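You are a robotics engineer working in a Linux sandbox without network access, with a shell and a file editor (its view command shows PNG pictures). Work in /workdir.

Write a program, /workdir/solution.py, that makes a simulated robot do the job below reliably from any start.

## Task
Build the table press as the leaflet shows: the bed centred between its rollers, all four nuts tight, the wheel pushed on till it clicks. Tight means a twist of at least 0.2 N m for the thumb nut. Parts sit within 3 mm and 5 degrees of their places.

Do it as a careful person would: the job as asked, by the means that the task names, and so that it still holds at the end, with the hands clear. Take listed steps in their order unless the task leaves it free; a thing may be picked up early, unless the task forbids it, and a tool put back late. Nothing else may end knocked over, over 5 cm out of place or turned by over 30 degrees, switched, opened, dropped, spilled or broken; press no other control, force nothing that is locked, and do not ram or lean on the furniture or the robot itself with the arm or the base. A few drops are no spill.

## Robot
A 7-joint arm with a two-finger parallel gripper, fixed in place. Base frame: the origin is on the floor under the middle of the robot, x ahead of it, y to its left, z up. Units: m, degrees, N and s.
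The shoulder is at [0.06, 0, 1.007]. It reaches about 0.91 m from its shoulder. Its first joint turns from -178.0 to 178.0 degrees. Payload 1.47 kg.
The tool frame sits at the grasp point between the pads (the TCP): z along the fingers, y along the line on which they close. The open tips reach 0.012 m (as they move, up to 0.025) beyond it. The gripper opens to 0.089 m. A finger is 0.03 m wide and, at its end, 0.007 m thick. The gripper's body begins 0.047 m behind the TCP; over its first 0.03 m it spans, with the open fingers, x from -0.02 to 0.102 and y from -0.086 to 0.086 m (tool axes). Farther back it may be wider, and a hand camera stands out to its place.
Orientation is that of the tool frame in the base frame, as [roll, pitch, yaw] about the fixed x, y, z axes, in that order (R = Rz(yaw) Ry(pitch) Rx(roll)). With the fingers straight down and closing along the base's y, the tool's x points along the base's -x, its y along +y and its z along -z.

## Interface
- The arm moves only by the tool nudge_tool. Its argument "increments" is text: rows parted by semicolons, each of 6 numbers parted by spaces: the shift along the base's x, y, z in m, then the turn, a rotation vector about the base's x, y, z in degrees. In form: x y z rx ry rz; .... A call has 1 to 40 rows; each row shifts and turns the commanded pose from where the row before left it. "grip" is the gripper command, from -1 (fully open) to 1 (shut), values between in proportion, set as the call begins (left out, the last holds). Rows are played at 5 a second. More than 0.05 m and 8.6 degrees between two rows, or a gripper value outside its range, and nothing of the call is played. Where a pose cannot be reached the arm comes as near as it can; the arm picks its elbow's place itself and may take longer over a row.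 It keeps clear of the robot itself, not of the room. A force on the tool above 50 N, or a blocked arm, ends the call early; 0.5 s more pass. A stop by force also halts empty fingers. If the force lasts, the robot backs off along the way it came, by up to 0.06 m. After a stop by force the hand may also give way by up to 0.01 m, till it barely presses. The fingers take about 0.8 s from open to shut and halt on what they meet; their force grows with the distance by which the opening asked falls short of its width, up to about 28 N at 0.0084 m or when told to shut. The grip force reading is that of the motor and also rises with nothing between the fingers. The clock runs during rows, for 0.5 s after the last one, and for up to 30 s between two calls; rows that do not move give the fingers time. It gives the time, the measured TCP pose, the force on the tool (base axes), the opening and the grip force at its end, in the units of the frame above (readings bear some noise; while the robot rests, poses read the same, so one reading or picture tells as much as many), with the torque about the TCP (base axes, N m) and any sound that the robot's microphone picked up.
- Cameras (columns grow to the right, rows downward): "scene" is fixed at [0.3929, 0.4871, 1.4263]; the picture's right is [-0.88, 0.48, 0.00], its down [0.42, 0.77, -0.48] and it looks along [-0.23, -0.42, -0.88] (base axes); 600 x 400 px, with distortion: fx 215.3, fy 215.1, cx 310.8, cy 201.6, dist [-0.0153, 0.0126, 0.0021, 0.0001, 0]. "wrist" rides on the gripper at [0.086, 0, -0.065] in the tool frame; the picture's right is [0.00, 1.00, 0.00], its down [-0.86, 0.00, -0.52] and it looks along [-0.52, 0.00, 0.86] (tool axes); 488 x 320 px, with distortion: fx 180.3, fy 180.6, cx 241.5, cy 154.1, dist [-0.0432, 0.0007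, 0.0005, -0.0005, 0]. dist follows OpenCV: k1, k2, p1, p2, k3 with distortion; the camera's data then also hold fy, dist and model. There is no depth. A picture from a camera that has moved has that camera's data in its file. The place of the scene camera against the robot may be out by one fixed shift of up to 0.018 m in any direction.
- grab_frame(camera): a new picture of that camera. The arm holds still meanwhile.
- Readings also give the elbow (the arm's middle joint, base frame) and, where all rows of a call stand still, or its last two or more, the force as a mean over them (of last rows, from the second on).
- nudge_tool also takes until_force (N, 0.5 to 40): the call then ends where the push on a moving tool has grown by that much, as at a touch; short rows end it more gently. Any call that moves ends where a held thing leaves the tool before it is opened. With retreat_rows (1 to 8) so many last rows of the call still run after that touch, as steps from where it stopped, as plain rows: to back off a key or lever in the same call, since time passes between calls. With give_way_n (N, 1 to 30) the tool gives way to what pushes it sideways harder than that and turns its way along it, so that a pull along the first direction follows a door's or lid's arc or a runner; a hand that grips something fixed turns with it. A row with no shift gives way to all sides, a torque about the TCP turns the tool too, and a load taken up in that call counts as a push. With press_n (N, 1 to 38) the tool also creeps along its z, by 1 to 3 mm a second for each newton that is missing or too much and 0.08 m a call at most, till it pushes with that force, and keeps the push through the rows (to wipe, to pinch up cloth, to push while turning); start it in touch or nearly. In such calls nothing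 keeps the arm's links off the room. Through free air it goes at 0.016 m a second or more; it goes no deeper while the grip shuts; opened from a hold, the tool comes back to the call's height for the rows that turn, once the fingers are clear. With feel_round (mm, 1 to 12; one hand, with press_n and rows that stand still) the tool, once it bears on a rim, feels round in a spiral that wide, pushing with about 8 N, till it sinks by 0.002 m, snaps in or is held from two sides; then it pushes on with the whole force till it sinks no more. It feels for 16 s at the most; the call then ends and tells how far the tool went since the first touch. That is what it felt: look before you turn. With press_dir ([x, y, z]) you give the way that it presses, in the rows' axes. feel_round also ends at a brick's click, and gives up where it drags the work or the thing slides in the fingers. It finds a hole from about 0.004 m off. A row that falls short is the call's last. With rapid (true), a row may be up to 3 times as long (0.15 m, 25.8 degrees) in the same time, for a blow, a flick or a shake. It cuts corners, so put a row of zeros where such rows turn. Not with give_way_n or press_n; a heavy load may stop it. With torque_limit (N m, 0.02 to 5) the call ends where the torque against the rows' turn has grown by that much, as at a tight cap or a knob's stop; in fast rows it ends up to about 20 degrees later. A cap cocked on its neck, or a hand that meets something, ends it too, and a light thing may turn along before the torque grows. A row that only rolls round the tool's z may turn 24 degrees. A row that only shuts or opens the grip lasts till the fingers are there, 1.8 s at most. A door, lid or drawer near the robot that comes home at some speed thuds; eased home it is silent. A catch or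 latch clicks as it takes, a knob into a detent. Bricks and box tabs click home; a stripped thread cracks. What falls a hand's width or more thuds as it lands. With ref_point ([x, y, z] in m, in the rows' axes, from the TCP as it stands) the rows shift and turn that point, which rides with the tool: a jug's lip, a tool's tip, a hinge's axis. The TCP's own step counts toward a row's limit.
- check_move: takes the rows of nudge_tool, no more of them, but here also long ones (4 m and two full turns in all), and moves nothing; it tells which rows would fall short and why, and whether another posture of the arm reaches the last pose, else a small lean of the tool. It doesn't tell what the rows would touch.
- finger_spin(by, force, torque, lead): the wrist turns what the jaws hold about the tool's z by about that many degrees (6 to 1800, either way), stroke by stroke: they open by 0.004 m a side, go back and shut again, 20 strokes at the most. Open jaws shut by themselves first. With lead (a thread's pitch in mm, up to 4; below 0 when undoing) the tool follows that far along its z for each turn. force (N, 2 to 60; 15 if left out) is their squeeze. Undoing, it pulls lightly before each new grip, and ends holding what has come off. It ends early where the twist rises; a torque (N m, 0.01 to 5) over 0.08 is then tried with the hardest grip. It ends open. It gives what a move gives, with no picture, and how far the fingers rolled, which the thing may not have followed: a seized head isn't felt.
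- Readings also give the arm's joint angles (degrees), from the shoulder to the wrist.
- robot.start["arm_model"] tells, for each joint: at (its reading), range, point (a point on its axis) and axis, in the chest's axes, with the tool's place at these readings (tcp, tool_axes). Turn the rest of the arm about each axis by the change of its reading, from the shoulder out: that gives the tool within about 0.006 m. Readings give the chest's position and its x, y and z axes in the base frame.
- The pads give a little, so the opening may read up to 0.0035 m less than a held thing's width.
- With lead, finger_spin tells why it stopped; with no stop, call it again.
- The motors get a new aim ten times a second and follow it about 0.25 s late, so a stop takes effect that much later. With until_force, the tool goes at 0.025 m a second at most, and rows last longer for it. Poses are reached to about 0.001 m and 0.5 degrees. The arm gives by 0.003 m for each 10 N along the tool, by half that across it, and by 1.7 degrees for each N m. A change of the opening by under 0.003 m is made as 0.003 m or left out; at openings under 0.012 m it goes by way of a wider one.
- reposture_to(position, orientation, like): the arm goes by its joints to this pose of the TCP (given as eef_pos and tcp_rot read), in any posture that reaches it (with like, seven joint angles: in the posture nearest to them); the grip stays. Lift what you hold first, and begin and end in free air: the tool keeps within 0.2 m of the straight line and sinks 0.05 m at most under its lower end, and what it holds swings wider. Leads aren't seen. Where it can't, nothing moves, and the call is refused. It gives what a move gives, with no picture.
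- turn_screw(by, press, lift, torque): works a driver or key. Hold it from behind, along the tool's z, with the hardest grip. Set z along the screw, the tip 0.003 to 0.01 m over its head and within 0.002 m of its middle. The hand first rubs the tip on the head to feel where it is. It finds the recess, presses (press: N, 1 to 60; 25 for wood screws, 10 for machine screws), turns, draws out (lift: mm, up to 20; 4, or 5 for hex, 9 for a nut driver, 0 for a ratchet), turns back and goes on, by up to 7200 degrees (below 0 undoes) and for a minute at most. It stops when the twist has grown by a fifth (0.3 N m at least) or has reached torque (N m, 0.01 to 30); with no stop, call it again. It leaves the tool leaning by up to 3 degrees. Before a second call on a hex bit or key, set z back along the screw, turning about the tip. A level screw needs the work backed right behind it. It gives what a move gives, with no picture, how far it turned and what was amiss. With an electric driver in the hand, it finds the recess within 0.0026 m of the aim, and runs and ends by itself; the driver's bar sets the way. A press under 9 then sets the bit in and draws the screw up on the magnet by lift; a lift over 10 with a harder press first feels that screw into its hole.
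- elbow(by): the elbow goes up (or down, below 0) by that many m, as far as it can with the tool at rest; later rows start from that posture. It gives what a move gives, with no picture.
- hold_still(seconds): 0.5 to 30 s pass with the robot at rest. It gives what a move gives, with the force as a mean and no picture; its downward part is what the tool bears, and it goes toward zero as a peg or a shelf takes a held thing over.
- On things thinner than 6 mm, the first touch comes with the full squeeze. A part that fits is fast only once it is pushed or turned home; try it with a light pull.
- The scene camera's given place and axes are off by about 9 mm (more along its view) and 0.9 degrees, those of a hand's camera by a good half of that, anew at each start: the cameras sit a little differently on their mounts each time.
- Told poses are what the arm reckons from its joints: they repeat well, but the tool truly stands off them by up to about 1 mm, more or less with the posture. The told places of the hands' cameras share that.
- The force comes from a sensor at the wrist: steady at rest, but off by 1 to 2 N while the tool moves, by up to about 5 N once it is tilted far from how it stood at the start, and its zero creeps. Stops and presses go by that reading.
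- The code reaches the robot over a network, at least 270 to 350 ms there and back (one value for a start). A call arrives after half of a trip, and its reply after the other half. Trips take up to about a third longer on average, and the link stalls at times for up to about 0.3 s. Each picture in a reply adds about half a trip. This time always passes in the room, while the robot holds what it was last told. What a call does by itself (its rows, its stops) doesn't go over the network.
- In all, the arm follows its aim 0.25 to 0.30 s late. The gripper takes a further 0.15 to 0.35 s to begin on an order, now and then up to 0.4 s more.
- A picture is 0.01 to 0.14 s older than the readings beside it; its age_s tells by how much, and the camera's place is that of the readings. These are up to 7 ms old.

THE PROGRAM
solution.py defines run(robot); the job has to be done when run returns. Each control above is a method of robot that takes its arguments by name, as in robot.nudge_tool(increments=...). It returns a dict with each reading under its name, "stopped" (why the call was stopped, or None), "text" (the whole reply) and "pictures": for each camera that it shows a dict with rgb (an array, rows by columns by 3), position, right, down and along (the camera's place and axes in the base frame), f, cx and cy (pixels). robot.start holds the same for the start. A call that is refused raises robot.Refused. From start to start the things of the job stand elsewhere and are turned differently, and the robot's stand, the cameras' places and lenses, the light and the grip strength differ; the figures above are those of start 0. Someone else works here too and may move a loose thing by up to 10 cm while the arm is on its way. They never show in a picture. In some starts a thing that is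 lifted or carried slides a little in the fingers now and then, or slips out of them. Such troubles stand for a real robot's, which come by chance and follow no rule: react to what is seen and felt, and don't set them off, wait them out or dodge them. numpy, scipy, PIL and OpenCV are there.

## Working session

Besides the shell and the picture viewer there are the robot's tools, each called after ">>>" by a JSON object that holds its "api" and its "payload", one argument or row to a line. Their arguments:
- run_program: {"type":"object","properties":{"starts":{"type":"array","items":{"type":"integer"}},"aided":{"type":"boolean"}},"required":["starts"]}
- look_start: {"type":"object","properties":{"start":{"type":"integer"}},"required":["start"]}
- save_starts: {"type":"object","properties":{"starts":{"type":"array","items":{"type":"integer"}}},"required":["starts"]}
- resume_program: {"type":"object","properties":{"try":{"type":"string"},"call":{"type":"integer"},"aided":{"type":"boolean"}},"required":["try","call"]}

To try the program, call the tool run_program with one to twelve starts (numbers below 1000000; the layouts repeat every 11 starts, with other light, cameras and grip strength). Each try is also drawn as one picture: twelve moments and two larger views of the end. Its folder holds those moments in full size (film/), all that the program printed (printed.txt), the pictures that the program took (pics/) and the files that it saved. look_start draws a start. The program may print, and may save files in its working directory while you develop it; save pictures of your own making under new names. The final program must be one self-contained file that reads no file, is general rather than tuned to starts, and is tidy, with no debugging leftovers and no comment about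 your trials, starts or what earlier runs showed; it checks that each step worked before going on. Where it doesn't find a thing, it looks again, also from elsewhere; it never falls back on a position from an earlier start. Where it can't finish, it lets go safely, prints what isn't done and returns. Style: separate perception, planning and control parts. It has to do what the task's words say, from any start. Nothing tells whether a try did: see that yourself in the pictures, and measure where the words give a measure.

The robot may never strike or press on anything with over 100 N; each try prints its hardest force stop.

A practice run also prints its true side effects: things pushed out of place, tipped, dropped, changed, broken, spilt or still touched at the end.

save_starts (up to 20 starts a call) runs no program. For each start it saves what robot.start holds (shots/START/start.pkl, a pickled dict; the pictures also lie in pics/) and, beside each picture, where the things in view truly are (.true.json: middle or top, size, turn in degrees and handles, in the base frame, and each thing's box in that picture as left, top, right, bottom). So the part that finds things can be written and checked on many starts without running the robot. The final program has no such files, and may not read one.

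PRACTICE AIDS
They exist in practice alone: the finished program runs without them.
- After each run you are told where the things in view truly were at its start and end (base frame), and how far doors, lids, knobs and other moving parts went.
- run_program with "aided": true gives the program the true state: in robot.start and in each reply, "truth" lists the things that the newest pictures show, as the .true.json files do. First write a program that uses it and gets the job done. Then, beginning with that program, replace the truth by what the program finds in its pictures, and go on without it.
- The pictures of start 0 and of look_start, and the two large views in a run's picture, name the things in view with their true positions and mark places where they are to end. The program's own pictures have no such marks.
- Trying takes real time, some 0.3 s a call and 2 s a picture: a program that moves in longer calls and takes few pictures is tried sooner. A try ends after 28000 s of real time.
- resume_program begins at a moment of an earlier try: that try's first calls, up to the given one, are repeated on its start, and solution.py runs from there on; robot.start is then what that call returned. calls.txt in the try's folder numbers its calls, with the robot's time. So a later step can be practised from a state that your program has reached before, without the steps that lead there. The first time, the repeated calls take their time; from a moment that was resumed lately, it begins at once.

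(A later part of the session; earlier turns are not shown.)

```bash
cd /workdir/dev && cat src/h_job.py
```

```text
# =============================================================================
# 5. The job
# =============================================================================

TRIES = 7


class Job:
    """Builds the press, seat by seat."""

    def __init__(self, robot):
        self.arm = Arm(robot)
        self.room = self.press = None
        self.done = []                          # the seats whose parts have been checked
        self.shaken = False                     # whether the step in hand has had a setback
        self.shunned = []                       # tool poses at which a grasp came to nothing
        self.last_seen = {}                     # for each kind of part, where one has gone missing
        self.picked = collections.Counter()     # how often each thing has been tried

    # ---- looking ----

    def travel(self, goal):
        """Goes to a pose round all that is known, after a step aside if something hangs over the hand or its load."""
        arm, held = self.arm, self.arm.load and self.arm.load.thing
        others = obstacles(self.room, held) if self.room else BENCH
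        for _ in range(2):
            legs = held and plan_carry(arm.model, self.room, held, arm.tool, goal, arm.body)
            legs = legs or plan_route(arm.model, arm.tool, goal, arm.body, others)
            if legs is not None:
                return arm.travel(legs, goal)
            arm.go(sidestep(arm.tool, arm.body, others), 4 * MM, 6)
        raise Setback('no clear way for the hand')

    def pictures_from(self, tools):
        """Views, with the fingers out of the way, from as many of some tool poses as the arm gets to."""
        views = []
        for tool in tools:
            with contextlib.suppress(Setback):
                self.travel(tool)
                if self.arm.opening < WIDEST - 5 * MM:
                    self.arm.set_opening(WIDEST)
                views.append(self.arm.picture())
        if not views:
            raise Setback('no viewpoint is within reach')
        return views

    def look_at(self, point, span, count):
        arm = self.arm
        tools = viewpoints(arm.model, arm.mount, point, span, hand(WIDEST) + fingers(arm.opening), obstacles(self.room), count)
        if len(tools) > 1 and angle(arm.tool, tools[-1]) < angle(arm.tool, tools[0]):
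            tools.reverse()
        return self.pictures_from(tools)

    def study_base(self):
        """Calibrates the camera on views from all round the base."""
        self.press = Press(self.room.all(BASE)[0])
        base = self.press.base
        for _ in range(3):
            views = self.look_at(base.middle - 0.03 * Z, 0.2, 6)
            if calibrate(base, views, self.room.solids(base, BOARD)):
                return
            self.press.find_again(views, self.room)
        raise Setback('the base is not to be made out')

    def survey(self):
        """Finds the base and then all the other things, looking from elsewhere while any is lacking."""
        arm, views = self.arm, []
        for sweep in range(3):
            tools = survey_poses(arm.model, arm.mount, sweep)
            if not views:
                with contextlib.suppress(Setback):
                    arm.repose(tools[0])
            views += self.pictures_from(tools)
            arm.mount.balance(views)
            self.room = Room(views)
            take_stock(self.room, views, LANDMARKS)
            if self.room.all(BASE):
                self.study_base()
                self.room = Room(views, self.room.things)
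                if take_stock(self.room, views, KIT):
                    break
        if not self.room.all(BASE):
            raise Setback('the base is not to be seen')
        self.room.clutter = clutter(self.room, views)

    def view_press(self, point, span, count, doubtful=None):
        """Views of a point on the press. They settle where the press stands, even if it has been moved."""
        press, own = self.press, carry(inverse(self.press.base.pose), point)
        for _ in range(3):
            views = self.look_at(carry(press.base.pose, own), span, count)
            if press.follow(views, self.room, doubtful):
                return views
            press.find_again(self.look_at(press.base.middle, 0.3, 3), self.room)
        raise Setback('the press is not to be found')

    def loose(self):
        return [thing for thing in self.room.things if thing.part.holds and thing not in self.press.things]

    def confirm(self, thing, fallen):
        """Measures a loose thing from close by, and what it may have knocked in a fall; or forgets it if it isn't there."""
        with contextlib.suppress(Setback):
            views = self.look_at(thing.middle, 0.09 + 1.2 * thing.part.shape.radius, 3 + fallen)
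            if recognise(thing, views, self.room, fallen):
                for other in self.loose() if fallen else ():
                    if other is not thing and thing.solids.gaps(other.solids).min() < 0.025:
                        recognise(other, views, self.room)
                tell_apart(self.room)
                return True
        self.forget(thing)
        return False

    def forget(self, thing):
        self.room.things.remove(thing)
        self.last_seen.setdefault(thing.part, thing.middle)

    def search_for(self, part):
        """Finds a part that has been moved or has fallen, round where it last was and then all over the bench."""
        arm, room = self.arm, self.room
        spot, views, refuted = np.r_[self.last_seen.get(part, self.press.base.middle)[:2], BENCH_HEIGHT], [], []
        for sweep, radius in enumerate((0.16, 0.45, 1.2, 1.2)):
            views += self.pictures_from(survey_poses(arm.model, arm.mount, sweep - 1)) if sweep else self.look_at(spot, 0.28, 5)
            for thing in sightings(part, views, spot, radius, room):
                if len(refuted) < 3 * sweep + 3 and all(np.linalg.norm(thing.middle - place) > 0.02 for place in refuted):
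                    refuted.append(thing.middle)
                    room.things.append(thing)
                    if self.confirm(thing, True):
                        self.last_seen.pop(part, None)
                        return thing
        raise Setback(f'the {part.name} is not to be found')

    def choose(self, part, thing=None):
        """A loose part of a kind, freshly measured: the one given, or one that lies on the press, or the least tried."""
        def rank(other):
            return other is not thing, not self.press.bears(other), self.picked[other], distance(other.pose, self.press.base.pose)

        for _ in range(6):
            thing = min((other for other in self.loose() if other.part is part), key=rank, default=None)
            if thing is None or not self.confirm(thing, self.picked[thing] > 0):
                thing = self.search_for(part)
            if thing.part is part:
                return thing
        raise Setback(f'no {part.name} is to be seen')

    # ---- taking and putting ----

    def reach_for(self, thing, grasp, width):
        """Brings the open fingers round a thing, after a last look at it."""
        arm = self.arm
        arm.set_opening(opened(width))
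        self.travel(grasp @ shift(0, 0, -BACK_OFF))
        where = still_there(thing, arm.picture(), self.room)
        if where is None:
            raise Setback(f'the {thing.part.name} has been moved')
        grasp, thing.pose = shift(where[:3, 3] - thing.pose[:3, 3]) @ grasp, where
        arm.go(grasp @ shift(0, 0, -0.03), force=6)
        if not arm.go(grasp, 2 * MM, 5) and distance(arm.tool, grasp) > 2 * MM:
            self.shunned.append(grasp)
            raise Setback(f'the fingers met something beside the {thing.part.name}')

    def grasp(self, thing, transfer):
        thing.pose = transfer.source
        self.reach_for(thing, transfer.source @ transfer.grasp, transfer.hold.width)
        self.arm.grip(thing, transfer.hold, transfer.grasp)

    def take(self, thing, transfer):
        """Grasps a thing and lifts it. If it is stuck or doesn't sit firmly in the fingers, puts it back."""
        arm = self.arm
        self.grasp(thing, transfer)
        taken = arm.tool
        lifted = arm.go(shift(transfer.lift) @ taken, 4 * MM, 20)
        if not lifted or (transfer.hold.exact and not (self.see_load(arm.picture()) and arm.load.slid < 7 * MM)):
            arm.go(taken, 2 * MM, 5 if lifted else 30)
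            self.let_go()
            self.shunned.append(taken)
            raise Setback(f'the {thing.part.name} does not come up as it should')

    def see_load(self, view):
        return self.arm.load.update(view, self.room.solids(self.arm.load.thing, BOARD))

    def let_go(self, wide=False):
        """Opens the fingers a little, or as far as there is room, and draws them back."""
        arm = self.arm
        if arm.shut:
            opening = opened(arm.opening + 1 * MM)
            while wide and opening < WIDEST and room_left(hand(opened(opening)), arm.tool, obstacles(self.room))[0] > NEAR_MISS:
                opening = opened(opening)
            arm.set_opening(opening)
        arm.go(arm.tool @ shift(0, 0, -BACK_OFF), 5 * MM)

    def set_down(self, where):
        """Puts the load on the bench."""
        arm = self.arm
        goal = arm.load.tool_for(where)
        self.travel(shift(0.035 * Z) @ goal)
        arm.go(shift(0.018 * Z) @ goal, force=5)
        arm.go(shift(-0.015 * Z) @ goal, 1 * MM, 3)
        self.let_go(wide=at_rest(arm.load.thing.part, where) is None)

    def park(self):
        """Puts the load on a bare place, to be taken anew."""
        arm, load = self.arm, self.arm.load
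        arm.go(shift(taking(load.thing.part, load.thing.pose, obstacles(self.room, load.thing)).way) @ arm.tool, 3 * MM, 20)
        self.see_load(arm.picture())
        where = plan_parking(arm.model, self.room, load.thing, load.pose, hand(opened(load.width)))
        if where is not None:
            self.set_down(where)

    def free_hand(self):
        """Gets the hand empty and clear, whatever it was doing."""
        arm = self.arm
            if arm.load:
                self.park()
        with contextlib.suppress(Setback):
            if arm.load:
                arm.go(shift((BENCH_HEIGHT - lowest(arm.body, arm.tool) - 0.01) * Z) @ arm.tool, 2 * MM, 3)
        with contextlib.suppress(Setback):
            self.let_go()

    def fetch(self, seat):
        """Takes a part in a grasp that suits its seat, setting it down and taking it anew if need be."""
        thing = None
        for _ in range(4):
            thing = self.choose(seat.part, thing)
            self.picked[thing] += 1
            target = seating(seat, self.press, obstacles(self.room, thing))
            transfer, final = plan_fetch(self.arm.model, self.room, thing, target, self.shunned)
            if transfer is None:
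                self.shunned.clear()
                raise Setback(f'no grasp suits the {seat.part.name}')
            self.take(thing, transfer)
            if final:
                return transfer
            self.set_down(transfer.target)
        raise Setback(f'the {seat.part.name} does not come within reach')

    # ---- seating ----

    def aim(self, seat, planned):
        """From a new picture, the tool's pose at which the load will sit on its seat."""
        arm, press, view = self.arm, self.press, self.arm.picture()
        if not self.see_load(view):
            raise Setback(f'the {seat.part.name} has swung in the fingers')
        if not press.follow([view], self.room):
            raise Setback('the press has been moved')
        for carrier in seat.carriers:
            press.refine(carrier, [view], self.room, 0.4)
        goal = arm.load.tool_for(press.target(seat) @ planned)
        if room_left(hand(opened(arm.load.width, 2 * MM)), goal, obstacles(self.room, arm.load.thing))[0] < -0.5 * MM:
            raise Setback(f'the {seat.part.name} has slid in the fingers')
        return goal

    def bring(self, seat, planned):
        """Brings the load in line with its seat, just short of it. Gives the tool's pose at the seat."""
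        way, goal = self.press.way(seat), self.arm.load.tool_for(self.press.target(seat) @ planned)
        lead_in = 0.025 * Z if seat.part is not WHEEL else 0.009 * way
        self.travel(shift(seat.entry * way + lead_in) @ goal)
        for height in (0.008, 0.004):
            goal = self.aim(seat, planned)
            self.arm.go(shift((seat.entry + height) * way) @ goal, 2 * MM, 4)
        return goal

    def slide_in(self, seat, goal, down_to):
        """Slides the load on to its seat, feeling for the gap at a rim and yielding where it binds. Tells if it got there."""
        arm, way = self.arm, self.press.way(seat)

        def height():
            return (arm.tool[:3, 3] - goal[:3, 3]) @ way

        arm.rest()
        free, force, arm.clicked = (arm.force, arm.moment), 3, False
        for _ in range(10):
            stages = [(min(seat.rims) * MM - 5 * MM, 1 * MM), (down_to + 5 * MM, 2 * MM), (down_to - 2 * MM, 1 * MM)]
            for end, step in stages:
                if down_to - 3 * MM < end < height() and not arm.go(shift(end * way) @ goal, step, force):
                    break
            if height() < down_to + 2.4 * MM or (seat.part is WHEEL and arm.clicked):
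                return True
            rim = min(seat.rims, key=lambda rim: abs(rim * MM - height()))
            directions = [self.press.base.pose[:3, :3] @ direction for direction in seat.rims[rim]]
            if height() > rim * MM - 3 * MM:
                if not arm.feel_for_gap(way, search_pattern(directions)):
                    break
            else:
                arm.give_way(way, *free)
                force = min(force + 4, 11 if seat.part is WHEEL else 19)
            goal = shift(-height() * way) @ arm.tool
        return height() < down_to + 7 * MM and seat.part is not NUT

    def place(self, seat, planned):
        """Puts the load on its seat, drawing back and aiming anew if it doesn't go."""
        down_to = {NUT: seat.entry - 4 * MM, WHEEL: 3 * MM}.get(seat.part, 0)
        for _ in range(2):
            goal = self.bring(seat, planned)
            if self.slide_in(seat, goal, down_to):
                return goal
            self.draw_back(seat, goal)
        raise Setback(f'the {seat.part.name} does not go on to its seat')

    def draw_back(self, seat, goal):
        arm, way = self.arm, self.press.way(seat)
        arm.go(shift((seat.entry + 0.009 - (arm.tool[:3, 3] - goal[:3, 3]) @ way) * way) @ arm.tool, 2 * MM, 20)

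    def make_room(self):
        """Draws the press by the frame in the hand, if the wheel couldn't be put on where it stands."""
        arm, press = self.arm, self.press
        path = plan_elbow_room(arm.model, self.room, press, arm.tool, hand(arm.opening))
        if path:
            held = inverse(press.base.pose) @ arm.tool
            arm.play([where @ held for where in path], until_force=35)
            press.move_to(on_bench(arm.tool @ inverse(held)))
            arm.relax()

    def click_home(self, seat, goal):
        """Pushes the wheel along its axle, harder each time, till it clicks."""
        arm, way = self.arm, self.press.way(seat)
        for force in (4, 10, 17, 25, 35):
            if not arm.clicked:
                arm.go(shift(-(5 * MM + 2 * GIVE * force) * way) @ goal, 0.8 * MM, force)
        arm.relax()
        if not arm.clicked:
            self.draw_back(seat, goal)
            raise Setback('the wheel does not click')

    def tighten(self, seat):
        """Spins a nut down, held by its middle, till it is tight. One that jams is undone a little and spun down again."""
        arm, nut = self.arm, self.press.fitted[seat]
        if np.linalg.norm(arm.load.pose[:2, 3]) > 1.2 * MM or arm.load.slid > 1.5 * MM or angle_of(arm.tool[:3, 2], -Z) > 2.5:
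            self.let_go()
            self.take_again(seat)
        grasp, jammed = arm.tool, False
        above = grasp[2, 3] - nut.pose[2, 3]
        for _ in range(3):
            if jammed:
                arm.spin(-540)
            tight = any(arm.spin(1800) for _ in range(5))
            nut.pose = self.press.target(seat)
            self.let_go()
            height = self.sound(seat)
            if tight and height < ON_SEAT[1]:
                return
            jammed = tight
            grasp = pose(grasp[:3, :3], nut.pose[:3, 3] + above * Z)
            self.reach_for(nut, grasp, NUT.holds[0].width)
        raise Setback('the nut does not come tight')

    def sound(self, seat):
        """Looks at the part on a seat, and gives its height over it."""
        thing = self.press.fitted[seat]
        views = self.view_press(thing.middle, 0.12 + seat.part.shape.radius, 4 if seat is BED_SEAT else 2, thing)
        if self.press.sound(seat, views, self.room) < SEEN:
            raise Setback(f'the {seat.part.name} is not to be seen on its seat')
        return self.press.height(seat)

    def take_again(self, seat):
        """Takes hold of the part on a seat. Gives the tool's pose at which it will be home."""
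        arm, press, thing = self.arm, self.press, self.press.fitted[seat]
        here = Station(equal_poses(seat.part, thing.pose), 0 * Z, obstacles(self.room, thing), True, seat.part is NUT)
        transfer = plan_transfer(arm.model, seat.part, here, here)
        if transfer is None:
            raise Setback(f'no grasp suits the {seat.part.name} on its seat')
        self.grasp(thing, transfer)
        return shift(-press.height(seat) * press.way(seat)) @ arm.tool

    def centre_bed(self, tolerance):
        """Shifts the bed by a handle till it lies in the middle."""
        for _ in range(3):
            if self.press.misfit(BED_SEAT)[0] < tolerance:
                return
            try:
                self.take_again(BED_SEAT)
                self.arm.slide_to(self.press.bed_place())
            finally:
                self.let_go()
            self.sound(BED_SEAT)

    def secure(self, seat, goal):
        """Does what is left to do once the part in the fingers is on its seat, lets go and checks it."""
        if seat.part is NUT:
            self.tighten(seat)
        else:
            if seat is SEATS[0]:
                self.make_room()
            if seat is BED_SEAT:
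                self.arm.slide_to(self.press.bed_place())
            if seat.part is WHEEL:
                self.click_home(seat, goal)
            self.let_go()
            self.sound(seat)
        if seat is BED_SEAT:
            self.centre_bed(0.9 * MM)
        if not self.press.is_home(seat):
            raise Setback(f'the {seat.part.name} is off its seat')

    def stays_on(self, seat, thing):
        """Whether a part that was left or dropped over its seat is seen to be on it."""
        press = self.press
        off = press.target(seat)[:3, 3] - thing.pose[:3, 3]
        if np.linalg.norm(np.cross(off, press.way(seat))) < 6 * MM:
            press.fitted[seat], thing.pose = thing, shift(off) @ thing.pose
            with contextlib.suppress(Setback):
                self.sound(seat)
                if seat.part in (NUT, WHEEL) or press.is_home(seat):
                    return True
            del press.fitted[seat]
        return False

    def fit(self, seat):
        """One step of the leaflet, from finding the part, wherever an earlier try has left it, to seeing it in its place."""
        arm, press = self.arm, self.press
        fallen, arm.dropped = arm.dropped, None
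        left = press.fitted.pop(seat, fallen)
        if left and self.stays_on(seat, left):
            if seat is SEATS[0] or seat.part is NUT or (seat.part is WHEEL and not arm.clicked):
                self.secure(seat, self.take_again(seat))
            return
        if fallen:
            self.forget(fallen)
            self.search_for(fallen.part)
        if self.shaken:
            self.view_press(press.base.middle, 0.24, 2)
        transfer = self.fetch(seat)
        goal = self.place(seat, inverse(press.target(seat)) @ transfer.target)
        press.fitted[seat] = arm.load.thing
        self.secure(seat, goal)

    def finish(self):
        """Sees that the bed has stayed in the middle, and takes the hand away."""
        self.sound(BED_SEAT)
        self.centre_bed(1.8 * MM)
        self.travel(survey_poses(self.arm.model, self.arm.mount, 0)[1])

    def persist(self, step, *arguments):
        """Does a step, and after a setback frees the hand and begins it anew."""
        for attempt in range(TRIES):
            self.shaken = attempt > 0
            try:
                return step(*arguments)
            except Exception as setback:
                print(f'Setback: {setback}.')
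                self.free_hand()
        raise Setback(f'{TRIES} tries in a row have failed')

    def build(self):
        if self.press is None:
            self.persist(self.survey)
        for seat in SEATS[len(self.done):]:
            self.persist(self.fit, seat)
            self.done.append(seat)
        self.persist(self.finish)


def run(robot):
    job = Job(robot)
    try:
        job.build()
        print('The press is built.')
    except Setback as setback:
        lacking = [seat.part.name for seat in SEATS if seat not in job.done] or ['the last check of the bed']
        print(f'Stopped: {setback}. Not done: {", ".join(lacking)}.')
```

```bash
cd /workdir/dev && cat src/g_control.py src/e_measure.py
```

```text
# =============================================================================
# 4. Control
# =============================================================================

GIVE = 0.15 * MM        # per newton across the tool
GIVE_TURNING = 1.7      # degrees per newton metre
TIGHT = 0.35            # N m, with a margin over what the leaflet asks
LEAD = 1.6              # mm by which the hand sinks for each turn of a nut


class Setback(Exception):
    """A move or a check failed; the step may be tried again."""


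def tool_pose(reply):
    return pose(Rotation.from_euler('xyz', reply['tcp_rot'], degrees=True).as_matrix(), reply['eef_pos'])


def rows_through(poses):
    steps = (np.r_[b[:3, 3] - a[:3, 3], np.degrees(rotation_vector(b[:3, :3] @ a[:3, :3].T))] for a, b in zip(poses, poses[1:]))
    return '; '.join(' '.join(f'{value:.6f}' for value in step) for step in steps)


def squared(seen, planned):
    """How a thing sits once the pads have squared it: as planned across them, and as it was seen along them."""
    motion = seen @ inverse(planned)
    return shift((carry(motion, PADS) - PADS) * [1, 0, 1]) @ turn(Y, np.degrees(rotation_vector(motion)[1]), PADS) @ planned


@dataclass(eq=False)
class Load:
    """A thing in the fingers."""
    thing: Thing
    pose: np.ndarray        # in the tool's frame
    width: float

    def __post_init__(self):
        self.gripped = self.expected = self.pose

    def update(self, view, screen):
        """Sees how the thing sits now, and tells whether it could. Small changes count as errors and don't add up."""
        seen = measure_held(self.thing.part, self.expected, view, screen)
        self.pose, self.thing.pose = seen.pose, view.tool @ seen.pose
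        off, turned = mismatch(self.thing.part, self.pose, self.expected)
        if off > 1.3 * MM or turned > 2:
            self.expected = self.pose
        return seen.support > 0.9 * FAINTLY or seen.count < 30

    @property
    def slid(self):
        """How far the thing has slid between the pads."""
        return float(np.linalg.norm(carry(self.pose @ inverse(self.gripped), PADS) - PADS))

    def tool_for(self, where):
        return where @ inverse(self.pose)


class Arm:
    """The robot's controls, with its latest readings."""

    def __init__(self, robot):
        self.robot, self.load, self.dropped = robot, None, None
        self.shut = self.clicked = False
        start = robot.start
        self.read(start)
        chest = pose(np.transpose(start['chest axes']), start['chest position'])
        self.model = Kinematics(start['arm_model'], chest, self.tool, np.sign(start['pictures']['scene']['position'][1]))
        self.mount = Mount(inverse(self.tool) @ camera_pose(start['pictures']['wrist']))

    def call(self, control, **arguments):
        try:
            return getattr(self.robot, control)(**arguments)
        except self.robot.Refused as refusal:
            raise Setback(f'the robot refused a move ({refusal})') from None

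    def read(self, reply):
        self.tool, self.angles = tool_pose(reply), np.array(reply['joint angles'])
        self.force, self.moment = np.array(reply['wrist_force']), np.array(reply['moment'])
        self.opening = round(float(np.clip(reply['gripper_width'], 0, WIDEST)), 4)
        self.stopped = reply['stopped']
        self.clicked |= bool(re.search(r'heard:.*(snap|click)', reply['text']))
        if self.load:
            self.load.thing.pose = self.tool @ self.load.pose

    @property
    def carried(self):
        return self.load.thing.part.shape.solids.at(self.load.pose) if self.load else Solids()

    @property
    def body(self):
        """The hand and its load, in the tool's frame."""
        return hand(self.opening) + self.carried.boxed()

    def picture(self):
        picture = self.call('grab_frame', camera='wrist')['pictures']['wrist']
        return View(picture, self.mount, self.tool[:3, 3], self.opening, self.carried)

    def play(self, poses, **options):
        """Leads the tool through poses and lets it come to rest. Tells whether it got through without a stop."""
        poses = [self.tool, *(step for a, b in zip([self.tool, *poses], poses) for step in straight(a, b, 0.048, 8.4)), poses[-1]]
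        for k in range(0, len(poses) - 1, 40):
            self.read(self.call('nudge_tool', increments=rows_through(poses[k:k + 41]), **options))
            if self.load and self.opening < self.load.width - 3 * MM:
                self.lose_hold()
            if self.stopped:
                return False
        return True

    def lose_hold(self):
        """The fingers have closed further: either the load is gone, or they have it by a thinner place."""
        load, self.load = self.load, None
        self.rest()
        if self.opening < 3 * MM:
            self.dropped = load.thing
            raise Setback(f'the {load.thing.part.name} slipped out of the fingers')
        load.width, self.load = self.opening, load
        raise Setback(f'the {load.thing.part.name} has shifted in the fingers')

    def go(self, goal, step=0.012, force=12):
        """Goes straight to a pose, unless it meets something."""
        return self.play(straight(self.tool, goal, step), until_force=force)

    def rest(self):
        """Stands still, so that the force reads true."""
        self.play([self.tool] * 3)

    def repose(self, tool):
        """Goes to a pose by the joints, ending with the elbow up."""
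        self.read(self.call('reposture_to', position=tool[:3, 3].tolist(), like=self.model.solve(tool)[0][0].tolist(),
                            orientation=Rotation.from_matrix(tool[:3, :3]).as_euler('xyz', degrees=True).tolist()))

    def travel(self, legs, goal):
        """Goes along some legs to a pose, feeling its way where it is down among things."""
        for tools in legs:
            heights = [lowest(self.body, tool) for tool in tools]
            low = min(heights) < CRUISING_HEIGHT - 0.03 and (self.load or heights[-1] < heights[0] + 0.03)
            if not self.play(tools[1:], **({'until_force': 12} if low else {})):
                cramped = 'body' in self.stopped
                self.go(shift(0.03 * Z) @ self.tool, force=25)
                if cramped:
                    self.repose(shift(0.12 * Z) @ self.tool)
                raise Setback('the hand met something on its way')
            if abs(self.angles[2]) > 40 and heights[-1] > CRUISING_HEIGHT - 0.005:
                with contextlib.suppress(Setback):
                    self.repose(shift(0.04 * Z) @ self.tool)
        if distance(self.tool, goal) > 3 * MM or angle(self.tool, goal) > 1.5:
            self.go(goal)
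        if distance(self.tool, goal) > 6 * MM or angle(self.tool, goal) > 3:
            raise Setback('the arm fell short')

    def set_opening(self, opening):
        self.load, self.shut = None, opening == 0
        self.read(self.call('nudge_tool', increments='0 0 0 0 0 0', grip=1 - 2 * opening / WIDEST))

    def grip(self, thing, hold, grasp):
        """Shuts the fingers on a thing, and checks by their opening that they have it."""
        seen = inverse(self.tool) @ thing.pose
        self.set_opening(0)
        self.rest()
        slack = 3 * MM if hold.exact else 12 * MM
        if not hold.width - 3 * MM - slack < self.opening < hold.width + slack:
            raise Setback(f'the fingers missed the {thing.part.name}')
        self.load = Load(thing, squared(seen, inverse(grasp)), self.opening)

    def give_way(self, way, free_force, free_moment):
        """Yields to what pushes the tool across a way, or twists it."""
        self.rest()
        force, moment = self.force - free_force, self.moment - free_moment
        force = force - way * (force @ way)
        self.play([twist(np.r_[GIVE * force, np.radians(GIVE_TURNING) * moment], self.tool[:3, 3]) @ self.tool])

    def slide_to(self, wanted):
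        """Slides the load, which rests on something level, to a pose."""
        for _ in range(4):
            where = self.load.thing.pose
            off, yaw = (wanted - where)[:3, 3] * [1, 1, 0], wrap(heading(wanted[:3, 0]) - heading(where[:3, 0]))
            if np.linalg.norm(off) < 0.4 * MM or not self.go(shift(off) @ turn(Z, yaw, where[:3, 3]) @ self.tool, 1 * MM, 20):
                break

    def relax(self):
        """Takes back a level push, so that nothing springs when the fingers open."""
        self.rest()
        if np.linalg.norm(self.force[:2]) > 3:
            self.play([shift(GIVE * self.force * [1, 1, 0]) @ self.tool])

    def feel_for_gap(self, way, shifts):
        """From a touch on a rim, taps round about. Tells whether the load sank in somewhere."""
        touch = self.tool
        for offset in shifts:
            above = shift(1.5 * MM * way + offset) @ touch
            self.play([shift((above[:3, 3] - self.tool[:3, 3]) @ way * way) @ self.tool, above])
            self.go(shift(-4.5 * MM * way) @ above, 0.8 * MM, 3)
            if (touch[:3, 3] - self.tool[:3, 3]) @ way > 2 * MM:
                return True
        return False

    def spin(self, degrees):
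        """Turns the nut between the fingers, following it along its thread. Tells whether it came tight."""
        self.load, self.shut = None, False
        self.read(self.call('finger_spin', by=degrees, force=15, torque=TIGHT, lead=LEAD * np.sign(degrees)))
        if self.opening < 3 * MM:
            raise Setback('the nut has come off its stud')
        return 'torque' in (self.stopped or '')


def take_stock(room, views, kit):
    """Adds to the room whatever of a kit it lacks and the views show. Tells whether it is all there."""
    for parts, count in kit:
        lacking = count - len(room.all(*parts))
        if lacking > 0:
            room.things += find(parts, lacking, views, np.zeros(2), FARTHEST, room)
    for thing in room.all(LEAFLET, BOARD):
        anchor(thing, views, room.solids(thing, BOARD))
    tell_apart(room)
    return all(len(room.all(*parts)) >= count for parts, count in kit)


def clutter(room, views):
    """Whatever else takes up much room on the bench, as a row of boxes."""
    places, known = at_height(room.cells, 0), room.solids()
    seen, bench = (colour_map(views, colour, places, known.grown(3 * MM), 1) for colour in ('any', 'bench'))
    covered = (seen > 0.6) & (bench < 0.08) & (room.inland.ravel() > 0) & ~known.grown(0.02).contain(places)
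    patches = cv2.morphologyEx(covered.reshape(room.bare.shape).astype(np.uint8), cv2.MORPH_OPEN, np.ones((13, 13)))
    boxes = []
    for row in range(0, len(patches), 8):
        count, labels = cv2.connectedComponents(patches[row:row + 8])
        for cells in (room.cells[row:row + 8][labels == label] / MM for label in range(1, count)):
            boxes.append(box(*zip(cells.min(0) - 4, cells.max(0) + 4), (0, 70)))
    return joined(boxes).at(shift(BENCH_HEIGHT * Z))


def tell_apart(room):
    """From afar a block passes for a nut: of too many of one kind, the least convincing are of the other."""
    for part, other in ((NUT, BLOCK), (BLOCK, NUT)):
        wanted = sum(seat.part is part for seat in SEATS)
        for thing in sorted(room.all(part), key=lambda thing: -thing.score)[wanted:]:
            thing.part, thing.pose, thing.score = other, shift(thing.middle - other.shape.middle), 0


# ---- measuring from close by ----

FAINTLY, SEEN, CLEARLY = 0.3, 0.42, 0.48        # shares of an outline that count as having seen a thing
ON_SEAT = (2.7 * MM, 3.2 * MM, 5)               # how far a part may seem off its seat: sideways, in height and in degrees


def on_bench(where):
    return pose(turn(Z, heading(where[:3, 0]))[:3, :3], [*where[:2, 3], BENCH_HEIGHT])


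def calibrate(base, views, screen):
    """Finds the camera's true place on the hand together with the base's on the bench. Tells whether they agree."""
    mount = views[0].mount
    for reaches in ((18, 13, 9, 6, 4), (4, 3, 2.5)):
        body, = fit([Body(BASE.shape, on_bench(base.pose), (10, 10, 0.5, 0.3, 0.3, 5))], views, screen, reaches, calibrate=True)
        base.pose = body.pose
    if body.support < SEEN:
        mount.place = mount.told.copy()
    return body.support >= SEEN


def anchor(thing, views, screen):
    """Fits a thing that can only stand upright on the bench."""
    thing.pose = fit([Body(thing.part.shape, on_bench(thing.pose), (20, 20, 0.5, 0.1, 0.1, 5))], views, screen, (10, 7, 4, 2.5))[0].pose


def at_rest(part, where):
    """The pose exactly level and on the bench or a board, if it is nearly so; or else None."""
    middle = carry(where, part.shape.middle)
    axis = where[:3, np.abs(where[2, :3]).argmax()]
    if part.round_about is X:
        level = aligning(where[:3, 0], where[:3, 0] * [1, 1, 0], middle) @ where
    else:
        level = aligning(axis * np.sign(axis[2]), Z, middle) @ where
    underside = -part.shape.solids.at(level).extent(-Z)
    drop = min((underside - height for height in part.heights), key=abs)
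    if np.radians(angle(level, where)) * part.shape.radius < 1.4 * MM and abs(drop) < 2 * MM:
        return shift(-drop * Z) @ level
    return None


def measure(part, guess, views, screen):
    """A loose part, fitted to close views from a guess at its pose."""
    body, = fit([Body(part.shape, guess, (6, 6, 6, 12, 12, 12))], views, screen, (7, 4, 2.5))
    level = at_rest(part, body.pose)
    if level is not None:
        body, = fit([Body(part.shape, level, (3, 3, 0.6, 0.3, 0.3, 5))], views, screen, (2.5, 2.5))
    return Thing(part, body.pose, body.support * np.sqrt(colour_share(part, body.pose, views, screen)))


def sightings(part, views, spot, radius, room):
    """Things that might be a part that has been moved or has fallen, within a radius of a spot; the likeliest first."""
    things, screen = find(look_alikes(part), 2, views, spot, radius, room, any_way_up=True), room.solids(BOARD)
    near = views_of(spot + 0.05 * Z, views, Solids(), 7)
    for guess in search_tumbled(part, near, spot, min(radius, 0.22), screen, 10):
        things.append(measure(part, guess, near, screen))
    return sorted((thing for thing in things if thing.score > 0.15 and not room.holds_twin(thing)), key=lambda thing: -thing.score)


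def recognise(thing, views, room, fallen=False):
    """Settles what a thing is and how it lies, if close views show it about where it was thought to be."""
    screen, solid, radius = room.solids(thing, BOARD), BENCH + room.solids(thing).boxed(), thing.part.shape.radius
    found = []

    def weigh(part, guesses, odds=1.0):
        for guess in guesses:
            seen = measure(part, guess, views, screen)
            seen.score *= not room.holds_twin(seen, thing)
            sunk = seen.solids.boxed().gaps(solid).min() < -4 * MM
            found.append((seen.score * odds * (0.7 if sunk else 1), seen))
        return max(found, key=lambda pair: pair[0])[1]

    best = weigh(thing.part, [thing.pose])
    for part in look_alikes(thing.part):
        ups = part.ups if fallen else part.ups[:part.usual_ups]
        best = weigh(part, search(part, views, thing.middle, max(0.008, 0.3 * radius), screen, ups, len(ups) + 1))
    if fallen or best.score < CLEARLY:
        for part in look_alikes(thing.part):
            tumbled = search_tumbled(part, views, thing.middle, 0.01 + 0.6 * radius, screen, 6)
            if tumbled:
                weigh(part, tumbled, 0.85)
                best = weigh(part, search_level(part, views, carry(tumbled[0], part.shape.middle), screen), 0.95)
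    if best.score > FAINTLY:
        thing.part, thing.pose, thing.score = best.part, best.pose, 1 + best.score
    return best.score > FAINTLY


def still_there(thing, view, room):
    """The thing's pose as one more view shows it, or None if it has gone from there."""
    body, = fit([Body(thing.part.shape, thing.pose, (0.5, 0.5, 0.5, 0.3, 0.3, 0.5))], [view], room.solids(thing, BOARD), (3, 2.5))
    return body.pose if body.support > min(SEEN, 0.7 * (thing.score - 1)) or body.count < 15 else None


def measure_held(part, expected, view, screen):
    """A part's pose in the tool's frame, where it was or else where it has clearly slid or swung to."""
    swivel = part.shape.radius / 0.025                      # the long ones turn in the fingers more readily
    rolls = range(-24, 25, 6) if part is WHEEL else [0]     # and a round hub rolls between the pads
    slides = np.array([(x, 0, z) for x in range(-10, 11, 2) for z in range(-6, 19, 2)]) * MM

    def fitted(guess, play):
        return fit([Body(part.shape, guess, (play, 0.3, play, 0.6, play * swivel, 0.6), True)], [view], screen, (5, 3, 2.5))[0]

    def searched(turns, sags):
        guesses = []
        for turned, sag, rolled in itertools.product(turns, sags, rolls):
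            guess = shift(sag * view.tool[2, :3] * [-1, 0, -1]) @ turn(Y, turned, PADS) @ expected @ turn(Z, rolled)
            scores = outline_scores(part.shape, view.tool @ guess, slides @ view.tool[:3, :3].T, [view], screen, 1.2 * MM, True)
            guesses.append((scores.max() - np.sqrt(abs(turned) + abs(rolled)) / 70, shift(slides[scores.argmax()]) @ guess))
        return max((fitted(guess, 1.5) for _, guess in sorted(guesses, key=lambda item: -item[0])[:5]), key=lambda body: body.support)

    best = fitted(expected, 0.45)
    for turns, sags in ((np.arange(-7, 8) * swivel, [0]), (range(-75, 76, 5), (0, 0.013, 0.026))):
        slid = searched(turns, sags)
        if slid.support > best.support + 0.14:
            best = slid
        if best.support > FAINTLY or best.count < 30:
            break
    return best


class Press:
    """The base and the parts that have been put on it."""

    def __init__(self, base):
        self.base, self.fitted = base, {}

    @property
    def things(self):
        return [self.base, *self.fitted.values()]

    def way(self, seat):
        return self.base.pose[:3, :3] @ seat.way

    def target(self, seat):
        """Where a seat is, going by what carries it."""
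        bases = [nearest_alike(carrier.part, self.fitted[carrier].pose, self.base.pose @ carrier.place) @ inverse(carrier.place)
                 for carrier in seat.carriers] or [self.base.pose]
        return blend(bases[0], bases[-1], 0.5) @ seat.place

    def bed_place(self):
        return nearest_alike(BED, self.base.pose @ BED_SEAT.place, self.fitted[BED_SEAT].pose)

    def bears(self, thing):
        return bool((np.abs(carry(inverse(self.base.pose), thing.middle)[:2]) < [0.1, 0.075]).all())

    def shape(self, without=None):
        placed = [(thing.part.shape, inverse(self.base.pose) @ thing.pose) for thing in self.things if thing is not without]
        return Shape([shape.solids.at(t) for shape, t in placed], [shape.holes.at(t) for shape, t in placed], 2.5)

    def move_to(self, where):
        motion = where @ inverse(self.base.pose)
        for thing in self.things:
            thing.pose = motion @ thing.pose

    def follow(self, views, room, doubtful=None):
        """Fits the press as a whole, but for a doubtful part, to views. Tells whether they show it about where it was."""
        body = Body(self.shape(doubtful), on_bench(self.base.pose), (4, 4, 0.7, 0.2, 0.2, 2))
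        fit([body], views, room.solids(*(thing for thing in self.things if thing is not doubtful), BOARD))
        seen = body.support > (FAINTLY + SEEN) / 2
        if seen:
            self.move_to(body.pose)
        return seen

    def find_again(self, views, room):
        """Searches views for the press after it has been moved. Tells whether it is found."""
        whole = Part('press', self.shape(), BASE.swatches, ONE_WAY, heights=BASE.heights)
        found = best_match(whole, views, self.base.middle, 0.12, room.solids(*self.things, BOARD))
        if found.score > 0.2:
            self.move_to(on_bench(found.pose))
        return found.score > 0.2

    def sound(self, seat, views, room):
        """Finds how far along its way in the part on a seat has got. Tells how well the views show it."""
        thing, way = self.fitted[seat], self.way(seat)
        home = shift(-self.height(seat) * way) @ thing.pose
        offsets = np.outer(np.arange(-2 * MM, seat.entry + 3 * MM, MM), way)
        scores = outline_scores(seat.part.shape, home, offsets, views, room.solids(thing, BOARD), 1.2 * MM)
        found = []
        for guess in (thing.pose, shift(offsets[scores.argmax()]) @ home):
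            thing.pose = guess
            found.append((self.refine(seat, views, room, 2), thing.pose))
        support, thing.pose = found[found[1][0] > found[0][0] + 0.05]
        return support

    def refine(self, seat, views, room, play):
        """Fits the part on a seat by itself, within a play (mm) of where it was. Tells how well the views show it."""
        thing = self.fitted[seat]
        swivel = np.degrees(play * MM / thing.part.shape.radius)
        body = Body(thing.part.shape, thing.pose, (play, play, play, swivel, swivel, swivel))
        fit([body], views, room.solids(thing, BOARD), (2.5 + play, 2.5))
        thing.pose = body.pose
        return body.support

    def height(self, seat):
        return (self.fitted[seat].pose[:3, 3] - self.target(seat)[:3, 3]) @ self.way(seat)

    def misfit(self, seat):
        """How far the part on a seat is from where the leaflet has it: sideways and in height (m), and in degrees."""
        thing, wanted = self.fitted[seat], self.base.pose @ seat.place
        off = thing.middle - carry(wanted, seat.part.shape.middle)
        turned = angle_of(thing.pose[:3, 2], wanted[:3, 2]) if seat.part is WHEEL else mismatch(seat.part, thing.pose, wanted)[1]
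        height = thing.middle[2] - carry(self.target(seat), seat.part.shape.middle)[2]
        return float(np.linalg.norm(off[:2])), float(abs(height)), turned

    def is_home(self, seat):
        return not np.greater(self.misfit(seat), ON_SEAT).any()
```

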